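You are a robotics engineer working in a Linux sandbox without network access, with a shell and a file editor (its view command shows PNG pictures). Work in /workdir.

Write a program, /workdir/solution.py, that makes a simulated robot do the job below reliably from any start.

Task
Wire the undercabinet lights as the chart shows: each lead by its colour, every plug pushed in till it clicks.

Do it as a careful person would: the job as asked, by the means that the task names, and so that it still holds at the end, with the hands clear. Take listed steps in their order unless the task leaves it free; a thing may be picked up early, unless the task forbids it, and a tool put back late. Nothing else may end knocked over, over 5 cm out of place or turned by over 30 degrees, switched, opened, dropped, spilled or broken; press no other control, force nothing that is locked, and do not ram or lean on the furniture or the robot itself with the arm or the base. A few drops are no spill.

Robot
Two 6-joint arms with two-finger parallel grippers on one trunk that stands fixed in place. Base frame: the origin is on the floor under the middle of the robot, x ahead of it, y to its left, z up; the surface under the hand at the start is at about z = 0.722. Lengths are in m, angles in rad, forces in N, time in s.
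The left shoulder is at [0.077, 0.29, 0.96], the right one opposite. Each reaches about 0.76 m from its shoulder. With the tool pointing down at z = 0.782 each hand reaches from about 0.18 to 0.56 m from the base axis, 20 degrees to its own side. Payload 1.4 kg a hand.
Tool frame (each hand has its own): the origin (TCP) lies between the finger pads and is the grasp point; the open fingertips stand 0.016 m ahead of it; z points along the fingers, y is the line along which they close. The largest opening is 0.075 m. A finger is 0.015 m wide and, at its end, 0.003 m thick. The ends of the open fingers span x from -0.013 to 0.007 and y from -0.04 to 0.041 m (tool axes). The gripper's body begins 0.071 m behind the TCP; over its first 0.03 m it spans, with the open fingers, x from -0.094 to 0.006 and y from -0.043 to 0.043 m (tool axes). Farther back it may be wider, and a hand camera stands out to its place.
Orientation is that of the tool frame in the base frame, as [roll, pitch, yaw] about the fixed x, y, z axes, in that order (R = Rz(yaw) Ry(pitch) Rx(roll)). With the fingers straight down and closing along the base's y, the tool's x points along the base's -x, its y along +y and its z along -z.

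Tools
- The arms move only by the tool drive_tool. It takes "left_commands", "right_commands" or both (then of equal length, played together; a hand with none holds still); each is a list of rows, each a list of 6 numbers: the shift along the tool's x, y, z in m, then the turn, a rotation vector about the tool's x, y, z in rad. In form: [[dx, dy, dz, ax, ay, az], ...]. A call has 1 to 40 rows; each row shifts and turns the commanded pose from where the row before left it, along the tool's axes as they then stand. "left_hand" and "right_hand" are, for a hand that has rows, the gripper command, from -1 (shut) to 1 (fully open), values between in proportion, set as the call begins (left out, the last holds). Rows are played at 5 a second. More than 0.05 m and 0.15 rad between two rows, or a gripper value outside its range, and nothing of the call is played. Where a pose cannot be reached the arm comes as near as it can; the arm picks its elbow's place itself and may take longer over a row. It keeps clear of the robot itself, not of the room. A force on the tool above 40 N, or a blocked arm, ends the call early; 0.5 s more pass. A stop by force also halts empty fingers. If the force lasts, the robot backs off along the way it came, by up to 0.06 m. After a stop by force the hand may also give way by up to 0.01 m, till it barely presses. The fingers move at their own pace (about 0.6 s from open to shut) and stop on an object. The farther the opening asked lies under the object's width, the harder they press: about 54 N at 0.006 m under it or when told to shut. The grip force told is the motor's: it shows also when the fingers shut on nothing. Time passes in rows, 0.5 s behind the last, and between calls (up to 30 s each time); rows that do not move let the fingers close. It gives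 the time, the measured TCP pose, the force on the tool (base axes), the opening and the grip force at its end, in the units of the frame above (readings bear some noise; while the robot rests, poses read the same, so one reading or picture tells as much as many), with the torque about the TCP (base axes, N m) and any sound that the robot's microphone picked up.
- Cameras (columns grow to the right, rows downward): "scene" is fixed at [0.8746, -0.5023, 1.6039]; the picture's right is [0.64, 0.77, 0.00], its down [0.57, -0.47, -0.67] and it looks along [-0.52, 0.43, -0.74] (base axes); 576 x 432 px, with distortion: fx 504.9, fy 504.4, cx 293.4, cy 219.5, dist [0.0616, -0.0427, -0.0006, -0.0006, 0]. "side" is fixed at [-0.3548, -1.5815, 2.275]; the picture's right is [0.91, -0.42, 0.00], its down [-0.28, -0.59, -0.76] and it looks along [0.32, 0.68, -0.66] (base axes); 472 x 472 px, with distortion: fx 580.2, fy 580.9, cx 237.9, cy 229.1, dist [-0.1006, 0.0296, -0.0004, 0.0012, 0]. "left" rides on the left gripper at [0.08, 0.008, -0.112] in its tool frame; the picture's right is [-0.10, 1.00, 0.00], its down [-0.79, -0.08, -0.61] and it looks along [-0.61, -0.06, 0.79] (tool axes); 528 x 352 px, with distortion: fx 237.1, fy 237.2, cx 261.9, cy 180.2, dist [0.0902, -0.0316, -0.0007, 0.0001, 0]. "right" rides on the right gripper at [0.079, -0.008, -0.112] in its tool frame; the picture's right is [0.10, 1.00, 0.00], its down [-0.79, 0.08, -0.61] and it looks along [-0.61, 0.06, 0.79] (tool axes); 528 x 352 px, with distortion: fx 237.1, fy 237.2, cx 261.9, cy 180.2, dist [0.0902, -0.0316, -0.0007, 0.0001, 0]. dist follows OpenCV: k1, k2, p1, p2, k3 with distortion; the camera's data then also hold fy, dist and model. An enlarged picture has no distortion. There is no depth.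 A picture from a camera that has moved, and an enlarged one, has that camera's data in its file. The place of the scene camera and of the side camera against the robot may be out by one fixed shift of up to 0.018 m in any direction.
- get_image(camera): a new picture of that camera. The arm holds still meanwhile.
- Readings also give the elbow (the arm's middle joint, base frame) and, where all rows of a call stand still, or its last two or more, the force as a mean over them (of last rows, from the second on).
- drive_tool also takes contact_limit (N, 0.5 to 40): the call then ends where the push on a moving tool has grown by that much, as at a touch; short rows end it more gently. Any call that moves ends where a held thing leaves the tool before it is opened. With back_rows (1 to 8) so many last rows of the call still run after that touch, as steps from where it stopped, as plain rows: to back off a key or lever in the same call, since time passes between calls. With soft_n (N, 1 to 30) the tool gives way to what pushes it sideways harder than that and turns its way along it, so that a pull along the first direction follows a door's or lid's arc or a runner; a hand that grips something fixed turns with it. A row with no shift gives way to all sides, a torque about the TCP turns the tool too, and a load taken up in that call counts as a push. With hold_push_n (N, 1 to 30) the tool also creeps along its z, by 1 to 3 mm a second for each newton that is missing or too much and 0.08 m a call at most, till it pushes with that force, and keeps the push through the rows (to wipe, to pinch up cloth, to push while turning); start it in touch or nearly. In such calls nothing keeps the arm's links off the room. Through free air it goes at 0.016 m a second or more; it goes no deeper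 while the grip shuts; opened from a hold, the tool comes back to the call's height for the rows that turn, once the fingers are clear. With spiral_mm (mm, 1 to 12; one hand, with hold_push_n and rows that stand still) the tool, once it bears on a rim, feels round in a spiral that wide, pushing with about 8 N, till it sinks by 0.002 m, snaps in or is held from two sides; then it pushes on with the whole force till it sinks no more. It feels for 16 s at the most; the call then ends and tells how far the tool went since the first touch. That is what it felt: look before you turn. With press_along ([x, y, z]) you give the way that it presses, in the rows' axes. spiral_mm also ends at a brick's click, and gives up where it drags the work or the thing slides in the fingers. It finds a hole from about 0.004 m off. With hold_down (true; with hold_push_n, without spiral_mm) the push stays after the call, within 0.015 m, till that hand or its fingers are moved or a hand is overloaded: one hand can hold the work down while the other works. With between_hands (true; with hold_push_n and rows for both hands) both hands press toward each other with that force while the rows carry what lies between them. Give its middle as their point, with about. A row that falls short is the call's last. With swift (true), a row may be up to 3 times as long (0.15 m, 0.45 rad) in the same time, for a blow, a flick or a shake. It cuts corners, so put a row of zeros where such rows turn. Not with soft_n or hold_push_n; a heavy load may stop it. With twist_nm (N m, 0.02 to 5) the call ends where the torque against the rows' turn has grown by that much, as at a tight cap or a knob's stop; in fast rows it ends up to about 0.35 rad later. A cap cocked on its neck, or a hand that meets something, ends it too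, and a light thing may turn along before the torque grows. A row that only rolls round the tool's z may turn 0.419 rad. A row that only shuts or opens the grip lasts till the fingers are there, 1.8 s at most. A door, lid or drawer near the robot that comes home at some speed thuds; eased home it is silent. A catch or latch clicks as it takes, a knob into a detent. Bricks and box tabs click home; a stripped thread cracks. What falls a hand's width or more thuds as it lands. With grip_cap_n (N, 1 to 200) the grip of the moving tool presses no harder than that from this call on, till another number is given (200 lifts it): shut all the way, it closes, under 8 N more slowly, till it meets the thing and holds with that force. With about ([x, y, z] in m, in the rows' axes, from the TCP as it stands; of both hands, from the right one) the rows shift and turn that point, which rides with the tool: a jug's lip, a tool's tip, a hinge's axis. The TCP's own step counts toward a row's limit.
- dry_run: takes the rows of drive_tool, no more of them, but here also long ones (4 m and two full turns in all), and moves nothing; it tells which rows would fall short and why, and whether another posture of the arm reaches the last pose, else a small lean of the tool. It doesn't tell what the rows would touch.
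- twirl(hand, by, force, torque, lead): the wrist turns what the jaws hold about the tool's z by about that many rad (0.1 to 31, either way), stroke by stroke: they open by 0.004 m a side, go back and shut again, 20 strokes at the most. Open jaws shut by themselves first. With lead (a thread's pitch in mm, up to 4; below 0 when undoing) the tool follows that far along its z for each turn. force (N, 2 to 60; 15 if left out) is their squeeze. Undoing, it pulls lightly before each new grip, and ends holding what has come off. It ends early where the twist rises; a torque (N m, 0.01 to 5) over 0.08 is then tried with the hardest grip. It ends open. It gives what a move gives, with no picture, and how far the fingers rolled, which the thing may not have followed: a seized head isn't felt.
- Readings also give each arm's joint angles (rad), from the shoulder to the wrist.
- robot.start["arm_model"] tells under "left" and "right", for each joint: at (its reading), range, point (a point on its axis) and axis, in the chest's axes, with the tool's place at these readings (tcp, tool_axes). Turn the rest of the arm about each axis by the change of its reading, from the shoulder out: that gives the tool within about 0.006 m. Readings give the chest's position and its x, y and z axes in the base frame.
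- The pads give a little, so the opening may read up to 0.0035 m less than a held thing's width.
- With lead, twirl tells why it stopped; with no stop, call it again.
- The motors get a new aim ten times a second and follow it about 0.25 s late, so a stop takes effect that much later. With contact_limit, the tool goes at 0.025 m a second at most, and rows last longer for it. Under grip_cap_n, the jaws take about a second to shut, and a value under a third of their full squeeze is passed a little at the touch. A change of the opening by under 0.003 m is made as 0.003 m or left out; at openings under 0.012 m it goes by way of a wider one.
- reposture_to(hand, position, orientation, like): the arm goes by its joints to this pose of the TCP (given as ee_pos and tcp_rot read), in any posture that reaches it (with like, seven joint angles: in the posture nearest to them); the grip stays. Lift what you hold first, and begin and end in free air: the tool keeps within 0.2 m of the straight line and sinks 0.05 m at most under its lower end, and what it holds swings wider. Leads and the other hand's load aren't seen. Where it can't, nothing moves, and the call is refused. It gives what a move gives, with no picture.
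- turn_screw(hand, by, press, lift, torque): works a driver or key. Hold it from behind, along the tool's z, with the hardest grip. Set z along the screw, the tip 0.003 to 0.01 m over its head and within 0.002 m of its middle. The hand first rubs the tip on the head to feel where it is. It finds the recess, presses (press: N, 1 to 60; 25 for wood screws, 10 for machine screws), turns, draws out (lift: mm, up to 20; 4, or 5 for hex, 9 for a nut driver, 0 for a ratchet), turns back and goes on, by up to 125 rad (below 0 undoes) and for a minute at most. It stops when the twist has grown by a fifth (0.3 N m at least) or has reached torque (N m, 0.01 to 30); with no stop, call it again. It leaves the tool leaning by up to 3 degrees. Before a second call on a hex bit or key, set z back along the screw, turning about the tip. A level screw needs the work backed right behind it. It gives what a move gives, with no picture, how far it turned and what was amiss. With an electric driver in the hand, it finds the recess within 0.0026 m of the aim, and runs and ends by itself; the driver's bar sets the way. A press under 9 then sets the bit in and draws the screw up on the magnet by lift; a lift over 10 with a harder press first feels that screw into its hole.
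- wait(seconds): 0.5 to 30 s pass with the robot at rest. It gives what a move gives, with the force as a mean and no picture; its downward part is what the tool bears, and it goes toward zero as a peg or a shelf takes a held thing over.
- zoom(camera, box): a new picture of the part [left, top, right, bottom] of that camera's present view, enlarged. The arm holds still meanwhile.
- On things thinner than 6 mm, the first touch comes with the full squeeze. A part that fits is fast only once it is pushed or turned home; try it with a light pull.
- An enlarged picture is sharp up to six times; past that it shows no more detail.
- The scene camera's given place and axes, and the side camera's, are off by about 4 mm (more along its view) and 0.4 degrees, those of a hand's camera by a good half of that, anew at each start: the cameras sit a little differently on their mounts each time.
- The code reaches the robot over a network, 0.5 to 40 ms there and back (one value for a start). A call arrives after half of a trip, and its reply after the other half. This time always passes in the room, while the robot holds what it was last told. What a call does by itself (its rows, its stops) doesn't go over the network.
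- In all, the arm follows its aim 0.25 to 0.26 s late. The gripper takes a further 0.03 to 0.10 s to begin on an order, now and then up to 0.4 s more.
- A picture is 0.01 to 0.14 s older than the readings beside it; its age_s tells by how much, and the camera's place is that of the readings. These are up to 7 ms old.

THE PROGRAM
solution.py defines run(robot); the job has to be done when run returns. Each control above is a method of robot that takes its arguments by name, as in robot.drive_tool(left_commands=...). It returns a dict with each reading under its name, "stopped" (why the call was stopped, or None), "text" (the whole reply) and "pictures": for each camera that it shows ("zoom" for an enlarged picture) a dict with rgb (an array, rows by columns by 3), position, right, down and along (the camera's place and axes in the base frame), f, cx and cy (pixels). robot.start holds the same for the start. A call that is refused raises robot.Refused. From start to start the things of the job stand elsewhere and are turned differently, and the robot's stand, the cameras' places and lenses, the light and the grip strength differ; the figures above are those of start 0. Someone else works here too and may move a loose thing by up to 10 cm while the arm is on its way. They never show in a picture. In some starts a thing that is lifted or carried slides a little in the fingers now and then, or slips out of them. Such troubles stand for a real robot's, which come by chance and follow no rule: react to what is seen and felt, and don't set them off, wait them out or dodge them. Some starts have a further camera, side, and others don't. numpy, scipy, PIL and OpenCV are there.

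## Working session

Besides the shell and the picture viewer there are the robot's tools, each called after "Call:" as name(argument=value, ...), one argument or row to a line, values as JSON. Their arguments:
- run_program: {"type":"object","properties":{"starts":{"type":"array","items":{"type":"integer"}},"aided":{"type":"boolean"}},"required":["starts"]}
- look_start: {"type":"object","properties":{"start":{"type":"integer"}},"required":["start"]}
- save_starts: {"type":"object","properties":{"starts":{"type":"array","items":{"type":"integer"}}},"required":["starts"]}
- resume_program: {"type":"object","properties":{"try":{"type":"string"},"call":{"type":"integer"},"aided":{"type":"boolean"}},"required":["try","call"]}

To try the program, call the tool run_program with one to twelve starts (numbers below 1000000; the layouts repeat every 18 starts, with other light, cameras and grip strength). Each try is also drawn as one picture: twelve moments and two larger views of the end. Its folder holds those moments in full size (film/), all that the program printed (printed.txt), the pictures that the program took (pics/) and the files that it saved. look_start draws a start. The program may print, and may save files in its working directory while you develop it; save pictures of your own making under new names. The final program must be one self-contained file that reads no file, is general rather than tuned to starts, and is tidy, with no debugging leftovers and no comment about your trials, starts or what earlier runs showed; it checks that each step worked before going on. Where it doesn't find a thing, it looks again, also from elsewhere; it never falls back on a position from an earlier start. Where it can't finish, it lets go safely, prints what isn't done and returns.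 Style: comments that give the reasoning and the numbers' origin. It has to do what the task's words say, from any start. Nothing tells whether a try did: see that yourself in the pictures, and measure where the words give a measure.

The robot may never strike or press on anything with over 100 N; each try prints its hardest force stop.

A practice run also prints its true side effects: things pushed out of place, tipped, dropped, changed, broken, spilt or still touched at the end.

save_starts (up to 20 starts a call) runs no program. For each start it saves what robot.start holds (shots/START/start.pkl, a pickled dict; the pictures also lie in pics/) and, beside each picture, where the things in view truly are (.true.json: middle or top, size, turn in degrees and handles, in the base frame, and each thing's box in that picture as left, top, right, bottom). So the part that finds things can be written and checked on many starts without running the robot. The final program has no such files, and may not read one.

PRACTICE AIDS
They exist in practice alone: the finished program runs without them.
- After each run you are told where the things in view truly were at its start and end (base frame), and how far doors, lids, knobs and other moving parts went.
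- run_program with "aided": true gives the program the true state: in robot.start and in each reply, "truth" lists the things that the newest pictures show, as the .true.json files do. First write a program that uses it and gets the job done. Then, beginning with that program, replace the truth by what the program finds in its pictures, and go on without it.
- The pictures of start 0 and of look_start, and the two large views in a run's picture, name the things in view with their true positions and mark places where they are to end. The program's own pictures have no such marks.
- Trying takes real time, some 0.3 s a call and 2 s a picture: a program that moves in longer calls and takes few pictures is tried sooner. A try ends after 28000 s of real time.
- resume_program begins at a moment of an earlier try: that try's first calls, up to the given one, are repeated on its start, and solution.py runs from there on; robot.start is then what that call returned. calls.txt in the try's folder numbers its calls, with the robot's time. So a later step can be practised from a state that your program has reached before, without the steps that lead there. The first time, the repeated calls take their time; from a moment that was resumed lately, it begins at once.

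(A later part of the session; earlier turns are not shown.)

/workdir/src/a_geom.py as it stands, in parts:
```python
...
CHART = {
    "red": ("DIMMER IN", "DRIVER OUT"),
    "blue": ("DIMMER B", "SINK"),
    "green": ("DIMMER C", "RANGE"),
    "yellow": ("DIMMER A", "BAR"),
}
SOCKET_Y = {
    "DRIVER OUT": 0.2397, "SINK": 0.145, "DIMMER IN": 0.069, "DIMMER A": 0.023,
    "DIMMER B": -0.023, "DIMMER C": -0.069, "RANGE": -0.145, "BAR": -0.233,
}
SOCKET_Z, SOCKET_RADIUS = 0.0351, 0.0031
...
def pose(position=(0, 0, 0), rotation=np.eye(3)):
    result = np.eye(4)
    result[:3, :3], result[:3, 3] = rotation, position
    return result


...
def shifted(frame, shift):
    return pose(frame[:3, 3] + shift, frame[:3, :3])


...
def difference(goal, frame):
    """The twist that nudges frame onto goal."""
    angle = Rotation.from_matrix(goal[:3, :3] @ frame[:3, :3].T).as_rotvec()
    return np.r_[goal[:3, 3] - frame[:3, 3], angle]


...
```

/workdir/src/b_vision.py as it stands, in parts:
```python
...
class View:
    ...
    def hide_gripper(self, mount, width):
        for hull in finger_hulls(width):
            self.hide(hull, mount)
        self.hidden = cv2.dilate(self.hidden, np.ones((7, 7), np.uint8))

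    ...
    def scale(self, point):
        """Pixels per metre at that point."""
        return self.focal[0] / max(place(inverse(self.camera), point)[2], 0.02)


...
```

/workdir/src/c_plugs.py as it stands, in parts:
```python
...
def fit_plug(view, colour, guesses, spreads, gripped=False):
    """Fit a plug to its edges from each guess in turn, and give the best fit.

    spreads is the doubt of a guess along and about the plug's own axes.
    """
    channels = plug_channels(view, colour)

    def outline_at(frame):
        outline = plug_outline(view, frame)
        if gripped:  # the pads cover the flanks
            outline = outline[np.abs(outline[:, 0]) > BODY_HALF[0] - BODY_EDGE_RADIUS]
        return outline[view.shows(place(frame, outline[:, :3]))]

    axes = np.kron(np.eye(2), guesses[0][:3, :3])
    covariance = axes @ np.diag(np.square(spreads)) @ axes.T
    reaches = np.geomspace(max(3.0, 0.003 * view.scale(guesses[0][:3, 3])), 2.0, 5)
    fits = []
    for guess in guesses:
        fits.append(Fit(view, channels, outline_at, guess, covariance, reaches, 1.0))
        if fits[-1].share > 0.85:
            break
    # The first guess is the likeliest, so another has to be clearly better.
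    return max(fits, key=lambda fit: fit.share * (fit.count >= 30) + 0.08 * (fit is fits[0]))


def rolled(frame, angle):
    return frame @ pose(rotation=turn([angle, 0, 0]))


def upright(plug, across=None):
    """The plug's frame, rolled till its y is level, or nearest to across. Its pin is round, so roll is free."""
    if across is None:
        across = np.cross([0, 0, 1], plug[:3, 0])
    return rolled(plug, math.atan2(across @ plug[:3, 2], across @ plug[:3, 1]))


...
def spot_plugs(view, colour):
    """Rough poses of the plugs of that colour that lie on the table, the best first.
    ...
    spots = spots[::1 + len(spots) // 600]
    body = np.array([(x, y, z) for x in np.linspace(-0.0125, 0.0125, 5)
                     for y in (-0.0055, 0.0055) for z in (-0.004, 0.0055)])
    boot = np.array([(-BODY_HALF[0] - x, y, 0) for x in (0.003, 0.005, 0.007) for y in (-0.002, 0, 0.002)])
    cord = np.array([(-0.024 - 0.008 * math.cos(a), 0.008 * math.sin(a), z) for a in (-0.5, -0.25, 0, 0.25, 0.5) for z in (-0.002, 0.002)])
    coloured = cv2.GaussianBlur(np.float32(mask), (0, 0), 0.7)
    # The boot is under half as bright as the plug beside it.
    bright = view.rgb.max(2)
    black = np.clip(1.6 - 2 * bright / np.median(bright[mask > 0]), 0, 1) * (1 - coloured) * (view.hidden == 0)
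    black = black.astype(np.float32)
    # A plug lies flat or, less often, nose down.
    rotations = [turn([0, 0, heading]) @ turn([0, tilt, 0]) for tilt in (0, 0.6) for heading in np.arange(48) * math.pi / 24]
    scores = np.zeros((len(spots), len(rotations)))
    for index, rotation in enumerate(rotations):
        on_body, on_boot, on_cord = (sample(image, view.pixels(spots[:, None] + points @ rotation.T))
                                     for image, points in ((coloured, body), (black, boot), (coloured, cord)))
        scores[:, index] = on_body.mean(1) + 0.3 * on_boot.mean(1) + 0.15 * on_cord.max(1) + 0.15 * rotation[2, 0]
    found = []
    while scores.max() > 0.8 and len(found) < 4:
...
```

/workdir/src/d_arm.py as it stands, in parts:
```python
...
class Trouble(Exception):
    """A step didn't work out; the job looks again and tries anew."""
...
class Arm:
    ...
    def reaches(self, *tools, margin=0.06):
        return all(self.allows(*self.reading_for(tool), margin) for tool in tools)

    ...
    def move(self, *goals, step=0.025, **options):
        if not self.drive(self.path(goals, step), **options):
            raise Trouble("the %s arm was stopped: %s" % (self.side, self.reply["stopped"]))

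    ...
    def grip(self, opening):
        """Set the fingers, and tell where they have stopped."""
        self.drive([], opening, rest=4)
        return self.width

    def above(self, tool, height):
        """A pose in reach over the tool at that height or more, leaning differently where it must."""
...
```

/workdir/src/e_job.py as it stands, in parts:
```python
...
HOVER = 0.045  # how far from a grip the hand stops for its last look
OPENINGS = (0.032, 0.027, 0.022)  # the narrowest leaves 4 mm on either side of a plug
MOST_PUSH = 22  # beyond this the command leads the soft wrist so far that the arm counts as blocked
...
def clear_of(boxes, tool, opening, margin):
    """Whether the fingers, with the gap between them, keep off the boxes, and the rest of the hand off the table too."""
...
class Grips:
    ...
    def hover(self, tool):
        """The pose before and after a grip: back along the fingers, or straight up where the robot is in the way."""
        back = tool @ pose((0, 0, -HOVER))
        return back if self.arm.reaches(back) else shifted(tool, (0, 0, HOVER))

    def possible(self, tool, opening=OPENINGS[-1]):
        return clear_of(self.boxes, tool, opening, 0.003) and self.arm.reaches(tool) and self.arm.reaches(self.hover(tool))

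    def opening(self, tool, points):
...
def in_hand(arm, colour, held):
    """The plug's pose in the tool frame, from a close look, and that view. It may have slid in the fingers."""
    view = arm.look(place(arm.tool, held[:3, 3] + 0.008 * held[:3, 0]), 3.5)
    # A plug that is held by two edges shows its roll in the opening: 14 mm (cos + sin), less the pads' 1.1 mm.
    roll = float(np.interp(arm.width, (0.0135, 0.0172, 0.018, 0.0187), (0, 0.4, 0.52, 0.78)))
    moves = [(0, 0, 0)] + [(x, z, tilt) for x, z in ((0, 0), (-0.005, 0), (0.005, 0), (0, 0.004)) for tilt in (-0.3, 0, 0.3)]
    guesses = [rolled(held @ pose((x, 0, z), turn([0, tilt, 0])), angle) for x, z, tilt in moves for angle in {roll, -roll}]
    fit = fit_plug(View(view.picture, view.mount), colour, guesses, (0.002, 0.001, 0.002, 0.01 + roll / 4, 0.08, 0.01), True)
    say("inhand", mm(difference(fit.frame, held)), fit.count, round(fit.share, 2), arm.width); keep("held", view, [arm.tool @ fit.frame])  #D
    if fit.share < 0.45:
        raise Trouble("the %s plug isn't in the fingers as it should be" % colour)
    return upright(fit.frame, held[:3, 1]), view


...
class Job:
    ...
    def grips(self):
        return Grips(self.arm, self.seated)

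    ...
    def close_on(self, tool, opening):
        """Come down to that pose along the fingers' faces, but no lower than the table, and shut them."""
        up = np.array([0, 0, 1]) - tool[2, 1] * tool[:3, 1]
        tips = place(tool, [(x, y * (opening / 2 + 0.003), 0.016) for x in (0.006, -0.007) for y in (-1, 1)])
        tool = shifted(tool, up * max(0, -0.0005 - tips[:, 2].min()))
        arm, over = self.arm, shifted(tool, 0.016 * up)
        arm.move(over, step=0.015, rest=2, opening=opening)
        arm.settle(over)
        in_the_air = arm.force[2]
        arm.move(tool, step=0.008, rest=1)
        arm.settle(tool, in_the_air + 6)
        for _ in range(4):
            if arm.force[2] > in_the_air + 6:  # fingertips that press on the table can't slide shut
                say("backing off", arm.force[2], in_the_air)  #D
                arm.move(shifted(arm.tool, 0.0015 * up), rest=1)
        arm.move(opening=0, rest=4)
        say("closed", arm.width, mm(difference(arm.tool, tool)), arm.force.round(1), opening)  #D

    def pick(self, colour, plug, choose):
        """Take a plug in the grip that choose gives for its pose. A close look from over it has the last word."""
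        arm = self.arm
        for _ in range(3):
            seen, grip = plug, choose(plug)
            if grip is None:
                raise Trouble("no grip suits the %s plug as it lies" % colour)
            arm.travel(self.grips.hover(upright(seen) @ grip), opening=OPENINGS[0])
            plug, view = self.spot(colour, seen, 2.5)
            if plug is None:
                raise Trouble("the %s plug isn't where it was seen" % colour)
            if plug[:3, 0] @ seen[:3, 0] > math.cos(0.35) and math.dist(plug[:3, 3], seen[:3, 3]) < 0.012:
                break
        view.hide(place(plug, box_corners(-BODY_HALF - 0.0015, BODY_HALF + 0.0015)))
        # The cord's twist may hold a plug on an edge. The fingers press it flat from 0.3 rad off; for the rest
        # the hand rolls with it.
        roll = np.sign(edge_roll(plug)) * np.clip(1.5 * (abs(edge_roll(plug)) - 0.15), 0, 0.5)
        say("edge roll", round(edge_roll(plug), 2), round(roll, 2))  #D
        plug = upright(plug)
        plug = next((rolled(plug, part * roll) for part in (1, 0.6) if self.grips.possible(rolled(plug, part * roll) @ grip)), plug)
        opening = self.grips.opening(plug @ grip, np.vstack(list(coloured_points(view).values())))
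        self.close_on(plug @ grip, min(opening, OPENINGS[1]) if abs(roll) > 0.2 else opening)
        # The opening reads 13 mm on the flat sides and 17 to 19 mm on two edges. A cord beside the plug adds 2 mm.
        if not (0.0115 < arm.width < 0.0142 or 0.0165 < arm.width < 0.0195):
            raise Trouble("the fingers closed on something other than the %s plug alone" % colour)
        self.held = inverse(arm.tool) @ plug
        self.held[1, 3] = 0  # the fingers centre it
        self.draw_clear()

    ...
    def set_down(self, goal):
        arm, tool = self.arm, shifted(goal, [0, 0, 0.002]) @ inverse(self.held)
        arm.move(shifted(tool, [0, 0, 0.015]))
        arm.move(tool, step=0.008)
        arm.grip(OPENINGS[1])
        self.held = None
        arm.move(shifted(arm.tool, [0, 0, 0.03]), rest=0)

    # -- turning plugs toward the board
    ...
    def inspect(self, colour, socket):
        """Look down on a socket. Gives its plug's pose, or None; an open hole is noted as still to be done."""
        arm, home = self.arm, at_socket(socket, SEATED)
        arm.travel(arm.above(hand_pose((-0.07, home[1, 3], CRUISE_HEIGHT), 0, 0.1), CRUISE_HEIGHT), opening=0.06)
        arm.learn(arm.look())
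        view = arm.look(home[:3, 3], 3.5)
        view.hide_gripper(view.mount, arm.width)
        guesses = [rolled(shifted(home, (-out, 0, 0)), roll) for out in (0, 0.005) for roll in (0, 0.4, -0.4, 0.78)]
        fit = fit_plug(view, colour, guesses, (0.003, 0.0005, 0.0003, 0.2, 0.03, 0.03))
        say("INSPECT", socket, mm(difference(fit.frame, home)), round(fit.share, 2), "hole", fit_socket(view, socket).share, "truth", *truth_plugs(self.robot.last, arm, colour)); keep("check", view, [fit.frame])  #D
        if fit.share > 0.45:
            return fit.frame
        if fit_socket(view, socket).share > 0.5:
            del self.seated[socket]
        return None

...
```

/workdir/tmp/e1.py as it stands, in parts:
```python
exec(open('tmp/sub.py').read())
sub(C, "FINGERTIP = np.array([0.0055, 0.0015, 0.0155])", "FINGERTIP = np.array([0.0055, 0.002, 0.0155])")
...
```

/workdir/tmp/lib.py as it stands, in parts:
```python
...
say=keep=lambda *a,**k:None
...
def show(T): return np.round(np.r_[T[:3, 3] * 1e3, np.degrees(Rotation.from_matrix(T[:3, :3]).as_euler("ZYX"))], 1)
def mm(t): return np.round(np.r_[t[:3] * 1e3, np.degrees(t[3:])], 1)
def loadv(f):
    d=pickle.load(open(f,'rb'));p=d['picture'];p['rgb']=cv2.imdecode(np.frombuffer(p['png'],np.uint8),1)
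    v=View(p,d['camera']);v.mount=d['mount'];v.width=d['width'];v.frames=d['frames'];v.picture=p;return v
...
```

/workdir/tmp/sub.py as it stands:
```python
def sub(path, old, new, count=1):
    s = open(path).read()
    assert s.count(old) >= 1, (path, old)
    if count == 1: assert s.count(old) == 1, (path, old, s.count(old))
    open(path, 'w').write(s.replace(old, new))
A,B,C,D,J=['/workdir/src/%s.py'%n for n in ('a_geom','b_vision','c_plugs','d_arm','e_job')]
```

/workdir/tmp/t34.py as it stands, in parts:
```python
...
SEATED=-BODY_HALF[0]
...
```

```bash
cd /workdir && cat > tmp/e2.py <<'EOF'
exec(open('tmp/sub.py').read())
sub(C, "reaches = np.geomspace(max(3.0, 0.003 * view.scale(guesses[0][:3, 3])), 2.0, 5)",
       "# From 3 mm down to 3 pixels; the tint falls up to 2 pixels outside the true edge.\n    reaches = np.geomspace(max(3.0, 0.003 * view.scale(guesses[0][:3, 3])), 3.0, 5)")
sub(C, """    black = np.clip(1.6 - 2 * bright / np.median(bright[mask > 0]), 0, 1) * (1 - coloured) * (view.hidden == 0)
    black = black.astype(np.float32)
""", """    black = np.float32(np.clip(1.6 - 2 * bright / np.median(bright[mask > 0]), 0, 1) * (1 - coloured))
    black[view.hidden > 0] = 0.7  # an unseen end is likelier to be the boot than a grey pin is
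""")
sub(J, """        return clear_of(self.boxes, tool, opening, 0.003) and self.arm.reaches(tool) and self.arm.reaches(self.hover(tool))
""", """        return (clear_of(self.boxes, tool, opening, 0.003) and self.arm.reaches(tool)
                and self.arm.reaches(self.hover(tool)) and self.arm.reaches(shifted(tool, (0, 0, OVER)), margin=0.03))
""")
sub(J, """OPENINGS = (0.032""", """OVER = 0.016  # the last stretch is straight down, from where the fingertips are just over the plug
OPENINGS = (0.032""")
sub(J, "shifted(tool, 0.016 * up)", "shifted(tool, OVER * up)")
sub(J, """            if plug[:3, 0] @ seen[:3, 0] > math.cos(0.35) and math.dist(plug[:3, 3], seen[:3, 3]) < 0.012:
                break
""", """            as_seen = plug[:3, 0] @ seen[:3, 0] > math.cos(0.35) and math.dist(plug[:3, 3], seen[:3, 3]) < 0.012
            if as_seen and self.grips.possible(upright(plug) @ grip):
                break
""")
sub(J, """        arm.grip(OPENINGS[1])
        self.held = None
        arm.move(shifted(arm.tool, [0, 0, 0.03]), rest=0)
""", """        self.release()

    def release(self):
        \"\"\"Open and rise, and feel that nothing has come along: a plug that its cord twists can jam between open fingers.\"\"\"
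        arm, low, self.held = self.arm, self.arm.tool, None
        for widest in (0.04, 0.055, 0.07):
            arm.move(low, rest=0)
            arm.grip(next((opening for opening in np.linspace(widest, OPENINGS[1], 4)
                           if clear_of(self.grips.boxes, low, opening, 0.003)), OPENINGS[1]))
            arm.move(arm.above(low, low[2, 3] + 0.05), rest=0)
            if arm.grip(0) < 0.001:
                return
            say("CAME ALONG", arm.width)  #D
        arm.move(low, rest=0)
        raise Trouble("something stays in the %s hand" % arm.side)
""")
sub(J, "if fit.share < 0.45:\n        raise", "if fit.share < 0.4:\n        raise")
sub(J, "if fit.share > 0.45:\n            return fit.frame", "if fit.share > 0.35:\n            return fit.frame")
EOF
python3 tmp/e2.py && cat > tmp/t35.py <<'EOF'
exec(open('/workdir/tmp/t34.py').read().split("src=open")[0])
def work(it):
    kind,c,f,s=it; v=loadv(f); v.hide_gripper(v.mount,v.width)
    home=pose((SEATED,SOCKET_Y[s],SOCKET_Z))
    guesses = [rolled(shifted(home, (-out, 0, 0)), roll) for out in (0, 0.005) for roll in (0, 0.4, -0.4, 0.78)]
    fit = fit_plug(v, c, guesses, (0.003, 0.0005, 0.0003, 0.2, 0.03, 0.03))
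    return [fit.share,*mm(difference(fit.frame,home))]
its=[i for i in items if i[0]=='check']
with Pool(2) as p: r=np.array(p.map(work,its))
for c in CHART:
    q=r[[i[1]==c for i in its]]; print(c,np.sort(q[:,1])[:9],np.median(q[:,1]),q[:,1].max(),q[:,0].min())
for f in ('440','452'):
    v=loadv('/workdir/runs/028_start14/v%s_spot.pkl'%f); v.hide_gripper(v.mount,v.width); print([show(p) for p in spot_plugs(v,'yellow')])
EOF
python3 tmp/t35.py
```

```text
red [-0.9 -0.9 -0.8 -0.6  0.4  0.5  0.5  0.5  0.5] 0.8 1.1 0.6266666666666667
blue [0.  0.2 0.3 0.3 0.3 0.3 0.4 0.4 0.4] 0.6 0.9 0.6866666666666666
green [0.2 0.2 0.2 0.2 0.2 0.3 0.3 0.3 0.3] 0.5 0.8 0.6866666666666666
yellow [-1.1 -1.1 -0.7 -0.4  0.1  0.2  0.2  0.3  0.3] 0.4 0.8 0.5503355704697986
[array([   4. , -472. ,    6.9,  180. ,    0. ,    0. ]), array([  -0. , -430. ,    6.9,  180. ,    0. ,    0. ])]
[array([   0. , -470. ,    6.9,  180. ,    0. ,    0. ])]
```

```bash
cd /workdir && ls && cat dev/build.sh && wc -l src/* && cat src/e_job.py
```

```text
__pycache__
dev
pics
runs
shots
solution.py
src
start0
tmp
#!/bin/bash
# usage: build.sh extra files...   (concatenates the library and the given files into solution.py)
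cd /workdir; cat src/a_geom.py src/b_vision.py src/c_plugs.py src/d_arm.py src/e_job.py "$@" > solution.py; python3 -m py_compile solution.py && wc -l solution.py
  118 src/a_geom.py
  299 src/b_vision.py
  234 src/c_plugs.py
  302 src/d_arm.py
  697 src/e_job.py
 1650 total


# ---------------------------------------------------------------------------
# Grips
# ---------------------------------------------------------------------------

LYING = BODY_HALF[2]  # the height of a plug's axis on the table
TOUCHING, SEATED = -BODY_HALF[0] - PIN_LENGTH, -BODY_HALF[0]  # x of a plug's middle at the face and when home
HOVER = 0.045  # how far from a grip the hand stops for its last look
OVER = 0.016  # the last stretch is straight down, from where the fingertips are just over the plug
OPENINGS = (0.032, 0.027, 0.022)  # the narrowest leaves 4 mm on either side of a plug
MOST_PUSH = 22  # beyond this the command leads the soft wrist so far that the arm counts as blocked


def at_socket(socket, x, roll=0.0):
    return pose((x, SOCKET_Y[socket], SOCKET_Z), turn([roll, 0, 0]))


def grip_on_plug(backward, pitch):
    """The tool's pose in the plug's frame. A forward grip has the camera on the cord's side.

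    The fingertips end 1.5 mm above the plug's underside. In a forward grip they are 5 mm behind its
    middle, so that the fingers, which widen upward, stay clear of the socket's face.
    """
    tool = hand_pose((0, 0, 0), math.pi if backward else 0, pitch)
    corners = place(tool, [(0.006, 0, 0.016), (-0.007, 0, 0.016)])
    along = 0 if backward else -0.005
    return shifted(tool, [along - corners[:, 0].mean(), 0, 0.0015 - LYING - corners[:, 2].min()])


def clear_of(boxes, tool, opening, margin):
    """Whether the fingers, with the gap between them, keep off the boxes, and the rest of the hand off the table too."""
    sections = np.vstack([np.linspace(FINGER_END, FINGER_ROOT, 9), FINGER_RACK])
    points = place(tool, [(x, y * (opening / 2 + thickness), z) for front, back, thickness, z in sections
                          for x in np.linspace(front, back, 7) for y in np.linspace(-1, 1, 9)])
    balls, radii = place(tool, HAND_BALLS[:, :3]), HAND_BALLS[:, 3]
    return (balls[:, 2] > radii).all() and all(
        gap_to_box(points, low - margin, high + margin).min() > 0 and (gap_to_box(balls, low, high) > radii).all()
        for low, high, *_ in boxes)


class Grips:
    """Chooses how an arm takes a plug. seated names the sockets that have their plug."""

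    def __init__(self, arm, seated):
        self.arm = arm
        # A plug that is in, with its boot and the stiff start of its cord, bars the way to the table under it.
        self.boxes = BOXES + [(np.array([-0.05, SOCKET_Y[socket] - 0.008, 0]), np.array([0, SOCKET_Y[socket] + 0.008, 0.043]))
                              for socket in seated]

    def hover(self, tool):
        """The pose before and after a grip: back along the fingers, or straight up where the robot is in the way."""
        back = tool @ pose((0, 0, -HOVER))
        return back if self.arm.reaches(back) else shifted(tool, (0, 0, HOVER))

    def possible(self, tool, opening=OPENINGS[-1]):
        return (clear_of(self.boxes, tool, opening, 0.003) and self.arm.reaches(tool)
                and self.arm.reaches(self.hover(tool)) and self.arm.reaches(shifted(tool, (0, 0, OVER)), margin=0.03))

    def opening(self, tool, points):
        """The widest opening at which the fingertips come down inside of these table points and off the boxes."""
        tips = place(tool, (0, 0, 0.016))
        local = place(inverse(flat(*tips, hand_angles(tool)[0])), np.c_[points, np.zeros(len(points))])
        room = np.abs(local[np.abs(local[:, 0]) < 0.011, 1]).min(initial=1)
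        return next((opening for opening in OPENINGS
                     if opening / 2 + 0.005 < room and clear_of(self.boxes, tool, opening, 0.003)), OPENINGS[-1])

    def rolls(self, socket, held):
        """The rolls about the plug's axis with which the arm can push it home, as (awkwardness, roll), the best first.

        Rolling the wrist toward the shoulder stretches the reach across the robot's middle. It also bends the
        elbow, which is worth it: within 0.8 rad of straight, a millimetre of reach takes a wide swing of it.
        """
        arm, options = self.arm, []
        for roll in -SIDES[arm.side] * np.array([0, 0.15, 0.3, 0.45]):
            gate, home = (at_socket(socket, x, roll) @ inverse(held) for x in (-0.06, SEATED))
            pressed, joints = arm.pressing(home, place(home, held[:3, 3]), MOST_PUSH)
            # The fingers' hulls are about 2 mm too large at the front.
            if arm.reaches(gate, home, margin=0.1) and arm.allows(pressed, joints, 0.03) and clear_of(BOXES, home, 0.013, -0.002):
                options.append((abs(roll) + max(0, 0.8 - joints[ELBOW]), roll))
                if joints[ELBOW] > 0.8:
                    break
        return sorted(options)

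    def roll(self, socket, held):
        options = self.rolls(socket, held)
        return options[0][1] if options else None

    def for_plugging(self, plug, socket):
        """The forward grip in which the plug can be picked up and then pushed in most easily, or None."""
        options = []
        for pitch in (0.45, 0.55, 0.37, 0.62):
            grip = grip_on_plug(False, pitch)
            if self.possible(upright(plug) @ grip):
                options += [(awkwardness + 0.01 * len(options), pitch) for awkwardness, _ in self.rolls(socket, inverse(grip))[:1]]
            if options and min(options)[0] < 0.05:
                break
        return grip_on_plug(False, min(options)[1]) if options else None

    def for_turning(self, plug):
        """Any grip that reaches the plug, or None. A backward one suits a plug that points at the robot."""
        for backward in (True, False):
            for pitch in (-0.15, 0, -0.3, 0.15, 0.3, -0.45, 0.45, 0.6):
                grip = grip_on_plug(backward, pitch)
                if self.possible(upright(plug) @ grip):
                    return grip
        return None


def cord_at(cord, spot):
    """The cord's frame at its point nearest to spot, with x either way along it. None at a crossing or a speck."""
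    nearest = cord[np.linalg.norm(cord - spot, axis=1).argmin()]
    piece = cord[np.linalg.norm(cord - nearest, axis=1) < 0.012]
    if len(piece) < 8:
        return None
    spreads, axes = np.linalg.eigh(np.cov(piece.T))
    return flat(*piece.mean(0), LYING, math.atan2(axes[1, 1], axes[0, 1])) if spreads[1] > 5 * spreads[0] else None


# ---------------------------------------------------------------------------
# Pushing a plug in
# ---------------------------------------------------------------------------


def in_hand(arm, colour, held):
    """The plug's pose in the tool frame, from a close look, and that view. It may have slid in the fingers."""
    view = arm.look(place(arm.tool, held[:3, 3] + 0.008 * held[:3, 0]), 3.5)
    # A plug that is held by two edges shows its roll in the opening: 14 mm (cos + sin), less the pads' 1.1 mm.
    roll = float(np.interp(arm.width, (0.0135, 0.0172, 0.018, 0.0187), (0, 0.4, 0.52, 0.78)))
    moves = [(0, 0, 0)] + [(x, z, tilt) for x, z in ((0, 0), (-0.005, 0), (0.005, 0), (0, 0.004)) for tilt in (-0.3, 0, 0.3)]
    guesses = [rolled(held @ pose((x, 0, z), turn([0, tilt, 0])), angle) for x, z, tilt in moves for angle in {roll, -roll}]
    fit = fit_plug(View(view.picture, view.mount), colour, guesses, (0.002, 0.001, 0.002, 0.01 + roll / 4, 0.08, 0.01), True)
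    say("inhand", mm(difference(fit.frame, held)), fit.count, round(fit.share, 2), arm.width); keep("held", view, [arm.tool @ fit.frame])  #D
    if fit.share < 0.4:
        raise Trouble("the %s plug isn't in the fingers as it should be" % colour)
    return upright(fit.frame, held[:3, 1]), view


class Push:
    """One go at pushing a held plug into a socket. axis is the plug's pose with its middle at x = 0."""

    def __init__(self, arm, held, axis):
        self.arm, self.held, self.axis = arm, held, axis
        self.command, self.force = None, 0

    def tool_at(self, x):
        return shifted(self.axis, (x, 0, 0)) @ inverse(self.held)

    def report(self, text, plug=None):  #D
        say(text, mm(difference(self.arm.tool @ self.held if plug is None else plug, self.axis)), self.arm.force.round(1), extra(self.arm.reply))  #D

    def drive(self, commands):
        start = self.arm.read if self.command is None else self.command
        if self.arm.drive(commands, start=start, rest=1):
            self.command = commands[-1]
        else:  # a stop sets the command back to where the arm is
            self.command, self.force = None, 0

    def press(self, force, ahead=0.0005):
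        """Change the push, with the unloaded aim a little ahead of where the plug has got to."""
        tool = self.tool_at((self.arm.tool @ self.held)[0, 3] + ahead)
        goal = self.arm.pressing(tool, place(tool, self.held[:3, 3]), force)[0]
        start, self.force = self.arm.read if self.command is None else self.command, force
        self.drive([nudged(start, difference(goal, start) / 2), goal])
        self.report("push %.0f" % force)  #D

    def approach(self):
        """Bring the pin to the face in steps that all go forward, so that the joints' play stays taken up."""
        for x in (-0.036, -0.032, -0.029):
            self.arm.move(self.tool_at(x), rest=1)
        self.arm.learn(self.arm.look())
        self.report("gate2")  #D
        self.arm.move(self.tool_at(-0.026), self.tool_at(TOUCHING + 0.0024), rest=1)
        self.report("touch")  #D

    def find_hole(self):
        """Press lightly; if the pin stays on the face, rub it round about. Tells whether it has sunk in.

        The hole takes the pin from less than 1 mm off. Height is what the camera judges worst and where the
        arm is stiff, so the pin is rubbed up and down while a softer pull draws it to either side.
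        """
        for size in (0, 0.0035, 0.005):
            self.press(2 if size == 0 else 6)
            self.press(4)
            if size and self.command is not None:
                phases = np.arange(1, 40) * 2 * math.pi / 39
                self.drive([shifted(self.command, size * np.array([0, 1.5 * math.sin(a), math.sin(5 * a)])) for a in phases])
                self.report("rub")  #D
            self.press(6)
            self.press(8)
            plug = self.arm.measure(self.held)
            self.report("DEPTH %g" % size, plug)  #D
            if plug[0, 3] > TOUCHING + 0.002:  # it sinks about 4.5 mm before it meets the catch
                return True
        return False

    def press_home(self, last=MOST_PUSH):
        """Push ever harder, till a little past the click. Gives the last force."""
        while self.force < last:
            self.press(self.force + 2)
            if "snap" in self.arm.sounds:
                last = min(last, self.force + 4)
            if self.command is None:
                break
        return last

    def relax(self):
        for force in self.force * np.array([0.6, 0.25, 0]):
            if self.command is not None:
                self.press(force, min(-0.001, SEATED - (self.arm.tool @ self.held)[0, 3]))


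# ---------------------------------------------------------------------------
# The job
# ---------------------------------------------------------------------------

SIDES = {"left": 1, "right": -1}
# TCP places (x, y on the arm's side) for looking over the table. From the first two the camera sees the
# strip between the table's front and the board past the fingers; the others fill in and go farther afield.
OUTLOOKS = ((-0.165, 0.14), (-0.13, 0.45), (-0.19, 0.33), (-0.05, 0.4), (-0.165, -0.05), (-0.15, 0.6))


def find_board(robot):
    """The board's frame in the base frame. The median of three cameras outvotes one that an arm blinds."""
    frames = [locate_board(robot.start["pictures"][camera]).frame for camera in ("scene", "left", "right")]
    x, y, heading = np.median([(frame[0, 3], frame[1, 3], heading_of(frame)) for frame in frames], 0)
    return flat(x, y, TABLE_HEIGHT, heading)


def side_of(colour):
    return "left" if SOCKET_Y[CHART[colour][1]] > 0 else "right"


def nearest_distance(points, spot):
    return np.linalg.norm(np.reshape(points, (-1, 2)) - spot[:2], axis=1).min(initial=1)


class Sight:
    """What a look over the table showed: a lead's loose plugs, and the points under it and under the others."""

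    def __init__(self, colour, seated):
        self.colour, self.plugs, self.own = colour, [], np.zeros((0, 2))
        self.others = np.reshape([(x, SOCKET_Y[socket]) for socket in seated for x in (-0.02, -0.035, -0.05)], (-1, 2))

    def add(self, view):
        points = coloured_points(view)
        self.own = np.vstack([self.own, points.pop(self.colour)])
        self.others = np.vstack([self.others, *points.values()])

    def places(self):
        return [plug[:2, 3] for plug in self.plugs]

    def crowding(self, spot):
        """By how much the other leads come nearer to that spot than the 6 cm that fingers and a springing plug need."""
        return max(0, 0.06 - nearest_distance(self.others, spot))


class Job:
    def __init__(self, robot):
        self.robot = robot
        board = find_board(robot)
        say("board", show(board))  #D
        self.arms = {side: Arm(robot, side, board) for side in SIDES}
        self.calibrated = set()
        self.seated = {}  # the sockets that have their plug, with the force that pushed it home
        self.arm = None  # the arm at work
        self.held = None  # the pose, in its tool frame, of the plug that it carries

    @property
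    def grips(self):
        return Grips(self.arm, self.seated)

    def open_sockets(self, colour):
        return [socket for socket in CHART[colour] if socket not in self.seated]

    # -- getting ready

    def park(self, arm):
        arm.travel(arm.from_base @ hand_pose((0.29, 0.45 * SIDES[arm.side], 0.93), 0.5 * SIDES[arm.side]))

    def use(self, side):
        """Give the table to that arm."""
        if self.arm is not self.arms[side]:
            self.park(self.arms["left" if side == "right" else "right"])
            self.arm = self.arms[side]
        if side not in self.calibrated:
            self.calibrate()
            self.calibrated.add(side)

    def calibrate(self):
        """Learn the arm's errors from views of the board in postures like those of the job."""
        arm, sign = self.arm, SIDES[self.arm.side]
        pictures = [self.robot.start["pictures"][arm.side]]
        for y, heading in ((0.42, 1), (0.35, -1), (0.25, 0)):  # turned aside, the camera has bare table behind the tips
            arm.travel(arm.from_base @ hand_pose((0.29, y * sign, 0.92), heading * sign), opening=MAX_OPENING)
< truncated lines 315-441 >
... near as may be behind a plug that the fingers can't get at."""
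        arm, behind = self.arm, place(plug, (-0.04, 0, 0))
        for spot in sorted(sight.own[::2], key=lambda point: math.dist(point, behind[:2])):
            free = nearest_distance(sight.others, spot) > 0.018 and nearest_distance(sight.places(), spot) > 0.034
            cord = cord_at(sight.own, spot) if free and spot[0] > TABLE_FRONT + 0.015 else None
            if cord is None or math.dist(spot, behind[:2]) > 0.12:
                continue
            if cord[:3, 0] @ (plug[:3, 3] - cord[:3, 3]) < 0:
                cord = cord @ flat(0, 0, 0, math.pi)
            grip = self.grips.for_turning(cord)
            if grip is not None:
                break
        else:
            raise Trouble("no grip reaches a %s plug or its cord" % sight.colour)
        arm.travel(self.grips.hover(cord @ grip), opening=OPENINGS[0])
        view = self.close_view(cord[:3, 3], 2)
        points = coloured_points(view)[sight.colour]
        keep("cord", view, [cord], False)  #D
        again = cord_at(points, cord[:2, 3]) if nearest_distance(points, cord[:3, 3]) < 0.03 else None
        if again is None:
            raise Trouble("the %s cord doesn't lie as it was seen" % sight.colour)
        # A cord is thin, so the fingertips go right down to the table.
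        tool = shifted(cord, again[:3, 3] - cord[:3, 3] - [0, 0, 0.0015]) @ grip
        self.close_on(tool, self.grips.opening(tool, sight.others))
        if not 0.001 < arm.width < 0.006:
            raise Trouble("the fingers didn't close on the %s cord alone" % sight.colour)
        self.held = inverse(arm.tool) @ flat(*plug[:2, 3], LYING, heading_of(plug))
        self.draw_clear()

    def set_down(self, goal):
        arm, tool = self.arm, shifted(goal, [0, 0, 0.002]) @ inverse(self.held)
        arm.move(shifted(tool, [0, 0, 0.015]))
        arm.move(tool, step=0.008)
        self.release()

    def release(self):
        """Open and rise, and feel that nothing has come along: a plug that its cord twists can jam between open fingers."""
        arm, low, self.held = self.arm, self.arm.tool, None
        for widest in (0.04, 0.055, 0.07):
            arm.move(low, rest=0)
            arm.grip(next((opening for opening in np.linspace(widest, OPENINGS[1], 4)
                           if clear_of(self.grips.boxes, low, opening, 0.003)), OPENINGS[1]))
            arm.move(arm.above(low, low[2, 3] + 0.05), rest=0)
            if arm.grip(0) < 0.001:
                return
            say("CAME ALONG", arm.width)  #D
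        arm.move(low, rest=0)
        raise Trouble("something stays in the %s hand" % arm.side)

    # -- turning plugs toward the board

    def landing(self, sight, way, cost):
        """The cheapest place where the held plug can be set down so that it can then be plugged in.

        The wrist's roll lets a backward grip bring the pin to about 1 rad from straight away from the
        shoulder, and no nearer; way tells to which side.
        """
        arm, socket = self.arm, self.open_sockets(sight.colour)[0]
        spots = [np.array([x, SIDES[arm.side] * y]) for x in (-0.11, -0.085, -0.135) for y in np.arange(0.04, 0.5, 0.03)]
        for spot in sorted(spots, key=lambda spot: cost(spot) + 0.1 * abs(spot[0] + 0.11) + sight.crowding(spot)):
            for offset in (0, 1.0, 1.15, 1.3, 1.45):
                goal = flat(*spot, LYING, arm.azimuth(spot) + way * offset)
                if self.grips.possible(goal @ inverse(self.held), OPENINGS[1]) and self.grips.for_plugging(goal, socket) is not None:
                    say("landing", show(goal), way)  #D
                    return goal
        raise Trouble("there is no place to turn the %s plug" % sight.colour)

    def swing(self, sight, way):
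        """Turn a whole lead round: lift it by the held plug till it hangs, and lay it out toward way along y.

        The cord springs back to a U, so one plug can't be turned alone. Hanging, the U turns with the hand;
        the other plug comes down 0.13 to 0.2 m from the held one and then points at the board too.
        """
        arm = self.arm

        def cost(spot):
            """Near the sockets, with the other plug on free table and well away from the table's ends."""
            others = spot[1] - way * np.array([0.13, 0.165, 0.2])
            return 0.1 * abs(spot[1]) + np.mean([0.5 * sight.crowding((-0.06, y)) + max(0, abs(y) - 0.45) for y in others])

        goal = self.landing(sight, way, cost)
        tool = goal @ inverse(self.held)
        for x, z in itertools.product((-0.12, -0.1, -0.075), (0.48, 0.46)):  # a lead hangs 0.44 m from a level plug
            top = np.array([x, goal[1, 3] - 0.14 * way, z])
            azimuth = arm.azimuth(top)
            first = np.clip(arm.angles(arm.tool)[0], azimuth - 1.8, azimuth + 1.8)
            last = azimuth + wrapped(arm.angles(tool)[0] - azimuth)
            if arm.reaches(arm.leaning_out(top, first, 0.85), arm.leaning_out(top, last, 0.85), margin=0.02):
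                break
        else:
            raise Trouble("the %s arm can't lift the %s lead high enough" % (arm.side, sight.colour))
        arm.move(arm.above(arm.tool, 0.07), arm.leaning_out((arm.tool[:3, 3] + top) / 2, first, 0.25),
                 arm.leaning_out(top, first, 0.85), arm.leaning_out(top, last, 0.85), step=0.02, rest=8)
        snap(self.robot, "hang"); say("hang", showh(arm.tool), *truth_plugs(self.robot.last, arm, sight.colour))  #D
        low = arm.above(tool, 0.1)
        # Drawing back as the other plug touches down tips it over toward the board.
        arm.move(arm.leaning_out(top - [0.04, 0, 0.14], last, 0.5), low, step=0.02)
        self.set_down(goal)

    def shift(self, sight, plug):
        """Carry the held plug to a free place within the cord's easy reach of its other end."""
        arm = self.arm
        ends = [(-0.04, SOCKET_Y[socket]) for socket in CHART[sight.colour] if socket in self.seated]
        anchor = (ends + [other[:2, 3] for other in sight.plugs if other is not plug] + [plug[:2, 3]])[0]
        pointing = wrapped(heading_of(plug) - arm.azimuth(plug[:3, 3]))
        way = np.sign(pointing if abs(pointing) < 2.4 else plug[1, 3] - anchor[1]) or 1
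        goal = self.landing(sight, way, lambda spot: 0.1 * math.dist(spot, plug[:2, 3]) + max(0, abs(math.dist(spot, anchor) - 0.18) - 0.06))
        arm.travel(arm.above(goal @ inverse(self.held), 0.06), 0.09)
        self.set_down(goal)

    # -- plugging in

    def line_up(self, colour, socket):
        """Stop with the pin 17 mm before the socket, and look at both from there."""
        arm, roll = self.arm, self.grips.roll(socket, self.held)
        if roll is not None:
            for x in (-0.062, -0.054, -0.047, -0.041):
                arm.move(at_socket(socket, x, roll) @ inverse(self.held), rest=1 + (x == -0.041))
            arm.learn(arm.look())
            self.held, view = in_hand(arm, colour, self.held)
            rolls = [option[1] for option in self.grips.rolls(socket, self.held)]
            roll = roll if roll in rolls else next(iter(rolls), None)
        if roll is None:
            raise Trouble("the %s arm can't push into %s in this grip" % (arm.side, socket))
        hole = fit_socket(view, socket)
        say("hole", socket, roll, ((hole.frame[:3, 3] - at_socket(socket, 0)[:3, 3]) * 1e3).round(2), hole.share)  #D
        axis = pose(hole.frame[:3, 3], turn([roll, 0, 0])) if hole.share > 0.5 else at_socket(socket, 0, roll)
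        # Colour bleeds outward in a picture, so the plug seems about 1 mm nearer, and so higher, than it is.
        return Push(arm, self.held, shifted(axis, (0, 0, 0.0009)))

    def plug_in(self, colour, socket):
        arm = self.arm
        before = at_socket(socket, -0.07, self.grips.roll(socket, self.held) or 0) @ inverse(self.held)
        arm.move(arm.above(arm.tool, 0.08), arm.above(before, 0.08), rest=0)
        for _ in range(3):
            push = self.line_up(colour, socket)
            arm.sounds = ""
            push.approach()
            force = push.press_home() if push.find_hole() else MOST_PUSH
            push.relax()
            plug = arm.measure(self.held)
            push.report("SEATED %s" % socket if "snap" in arm.sounds else "MISSED %s" % socket, plug)  #D
            if "snap" in arm.sounds or plug[0, 3] > SEATED - 0.001:
                self.seated[socket] = force
                self.let_go()
                return self.make_sure(colour, socket)
            arm.move(push.tool_at(-0.035), push.tool_at(-0.06), step=0.008)
        raise Trouble("the %s plug doesn't go into %s" % (colour, socket))

    def let_go(self):
        self.arm.grip(OPENINGS[1])
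        self.held = None
        self.arm.move(self.grips.hover(self.arm.tool), step=0.015, rest=0)

    def inspect(self, colour, socket):
        """Look down on a socket. Gives its plug's pose, or None; an open hole is noted as still to be done."""
        arm, home = self.arm, at_socket(socket, SEATED)
        arm.travel(arm.above(hand_pose((-0.07, home[1, 3], CRUISE_HEIGHT), 0, 0.1), CRUISE_HEIGHT), opening=0.06)
        arm.learn(arm.look())
        view = arm.look(home[:3, 3], 3.5)
        view.hide_gripper(view.mount, arm.width)
        guesses = [rolled(shifted(home, (-out, 0, 0)), roll) for out in (0, 0.005) for roll in (0, 0.4, -0.4, 0.78)]
        fit = fit_plug(view, colour, guesses, (0.003, 0.0005, 0.0003, 0.2, 0.03, 0.03))
        say("INSPECT", socket, mm(difference(fit.frame, home)), round(fit.share, 2), "hole", fit_socket(view, socket).share, "truth", *truth_plugs(self.robot.last, arm, colour)); keep("check", view, [fit.frame])  #D
        if fit.share > 0.35:
            return fit.frame
        if fit_socket(view, socket).share > 0.5:
            del self.seated[socket]
        return None

    def make_sure(self, colour, socket):
        """See that the plug's body is up against the face, and take it anew and push again if it isn't."""
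        arm = self.arm
        for _ in range(2):
            plug = self.inspect(colour, socket)
            if plug is None or plug[0, 3] > SEATED - 0.0003:
                return
            held = inverse(grip_on_plug(False, 0.55))
            push = Push(arm, held, at_socket(socket, 0, self.grips.roll(socket, held) or 0))
            arm.move(self.grips.hover(push.tool_at(plug[0, 3])), opening=OPENINGS[1])
            arm.learn(arm.look())
            self.close_on(push.tool_at(plug[0, 3]), OPENINGS[1])
            arm.sounds = ""
            push.press_home(self.seated[socket])
            push.relax()
            self.let_go()

    # -- a lead

    def advance(self, colour, by_cord):
        """Look at a lead and take the next step with it."""
        self.use(side_of(colour))
        sockets, sight = self.open_sockets(colour), self.survey(colour)
        plugs = sight.plugs
        facing_robot = len(sockets) == 2 and len(plugs) > 0 and np.mean([plug[0, 0] for plug in plugs]) < -0.5
        if not by_cord and not facing_robot:
            for plug, socket in zip(plugs, sockets):
                if self.grips.for_plugging(plug, socket) is not None:
                    self.pick(colour, plug, lambda lying: self.grips.for_plugging(lying, socket))
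                    return self.plug_in(colour, socket)
        # Seen along its pin, a plug has the other to its left or right; the swing lays it out past that one.
        outward = SIDES[self.arm.side]
        ways = [-outward] * len(plugs)
        if len(plugs) == 2:
            ways = [-np.sign(place(inverse(upright(plug)), other[:3, 3])[1]) for plug, other in (plugs, plugs[::-1])]
        for way, plug in sorted(zip(ways, plugs), key=lambda entry: entry[0] * outward):
            if not by_cord and self.grips.for_turning(plug) is not None:
                self.pick(colour, plug, self.grips.for_turning)
                # Lifting the whole lead also fetches back an end that is out of sight.
                return self.swing(sight, way) if facing_robot or len(plugs) < len(sockets) else self.shift(sight, plug)
        plug = plugs[0] if plugs else self.lost_end(sight)
        say("BY CORD", show(plug))  #D
        self.pick_by_cord(sight, plug)
        self.shift(sight, plug)

    def recover(self):
        """Put down what is still held, midway between the table's front and the board, and raise the hand."""
        arm = self.arm
        try:
            if self.held is not None and arm.grip(0) > 0.001:
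                plug = arm.tool @ self.held
                arm.move(shifted(arm.tool, (min(0, -0.05 - plug[0, 3]), 0, 0)), step=0.01, rest=0)
                goal = flat(-0.11, plug[1, 3], LYING, heading_of(plug))
                arm.travel(arm.above(goal @ inverse(self.held), 0.06), 0.07)
                self.set_down(goal)
        except Trouble:
            pass  # then it is let go where it is
        self.held = None
        arm.grip(max(arm.width, OPENINGS[1]))
        arm.drive([shifted(arm.read, (0, 0, np.clip(CRUISE_HEIGHT - arm.tool[2, 3], 0, 0.06)))])

    def attempt(self, step, *arguments):
        """Run a step, and tell whether it went through."""
        try:
            step(*arguments)
            return True
        except (Trouble, self.robot.Refused) as trouble:
            print("Trying anew:", trouble)
            say("TROUBLE", trouble); snap(self.robot, "trouble")  #D
            if self.arm is not None:
                self.recover()
            return False

    def wire(self, colour):
        """A lead takes three steps if all goes well. After two mishaps in a row it is moved by its cord."""
        mishaps = 0
        for _ in range(9):
            if self.open_sockets(colour):
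                mishaps = 0 if self.attempt(self.advance, colour, mishaps % 3 == 2) else mishaps + 1

    def review(self, colour):
        self.use(side_of(colour))
        for socket in CHART[colour]:
            if socket in self.seated:
                self.make_sure(colour, socket)

    def run(self):
        # On each side the lead with the inner sockets goes first, so that the other is laid over its loop.
        order = sorted(CHART, key=lambda colour: (side_of(colour), abs(SOCKET_Y[CHART[colour][1]])))
        for _ in range(2):
            for colour in order:
                self.wire(colour)
            for colour in order[::-1]:
                self.attempt(self.review, colour)
            if len(self.seated) == len(SOCKET_Y):
                break
        if self.arm is not None:
            self.attempt(self.park, self.arm)
        missing = ["%s in %s" % (colour, socket) for colour in CHART for socket in self.open_sockets(colour)]
        print("Not done: " + ", ".join(missing) if missing else "All eight plugs are in.")
        say("END", missing, CALLS); snap(self.robot, "end")  #D


def run(robot):
    robot = Counted(robot)  #D
    Job(robot).run()
```

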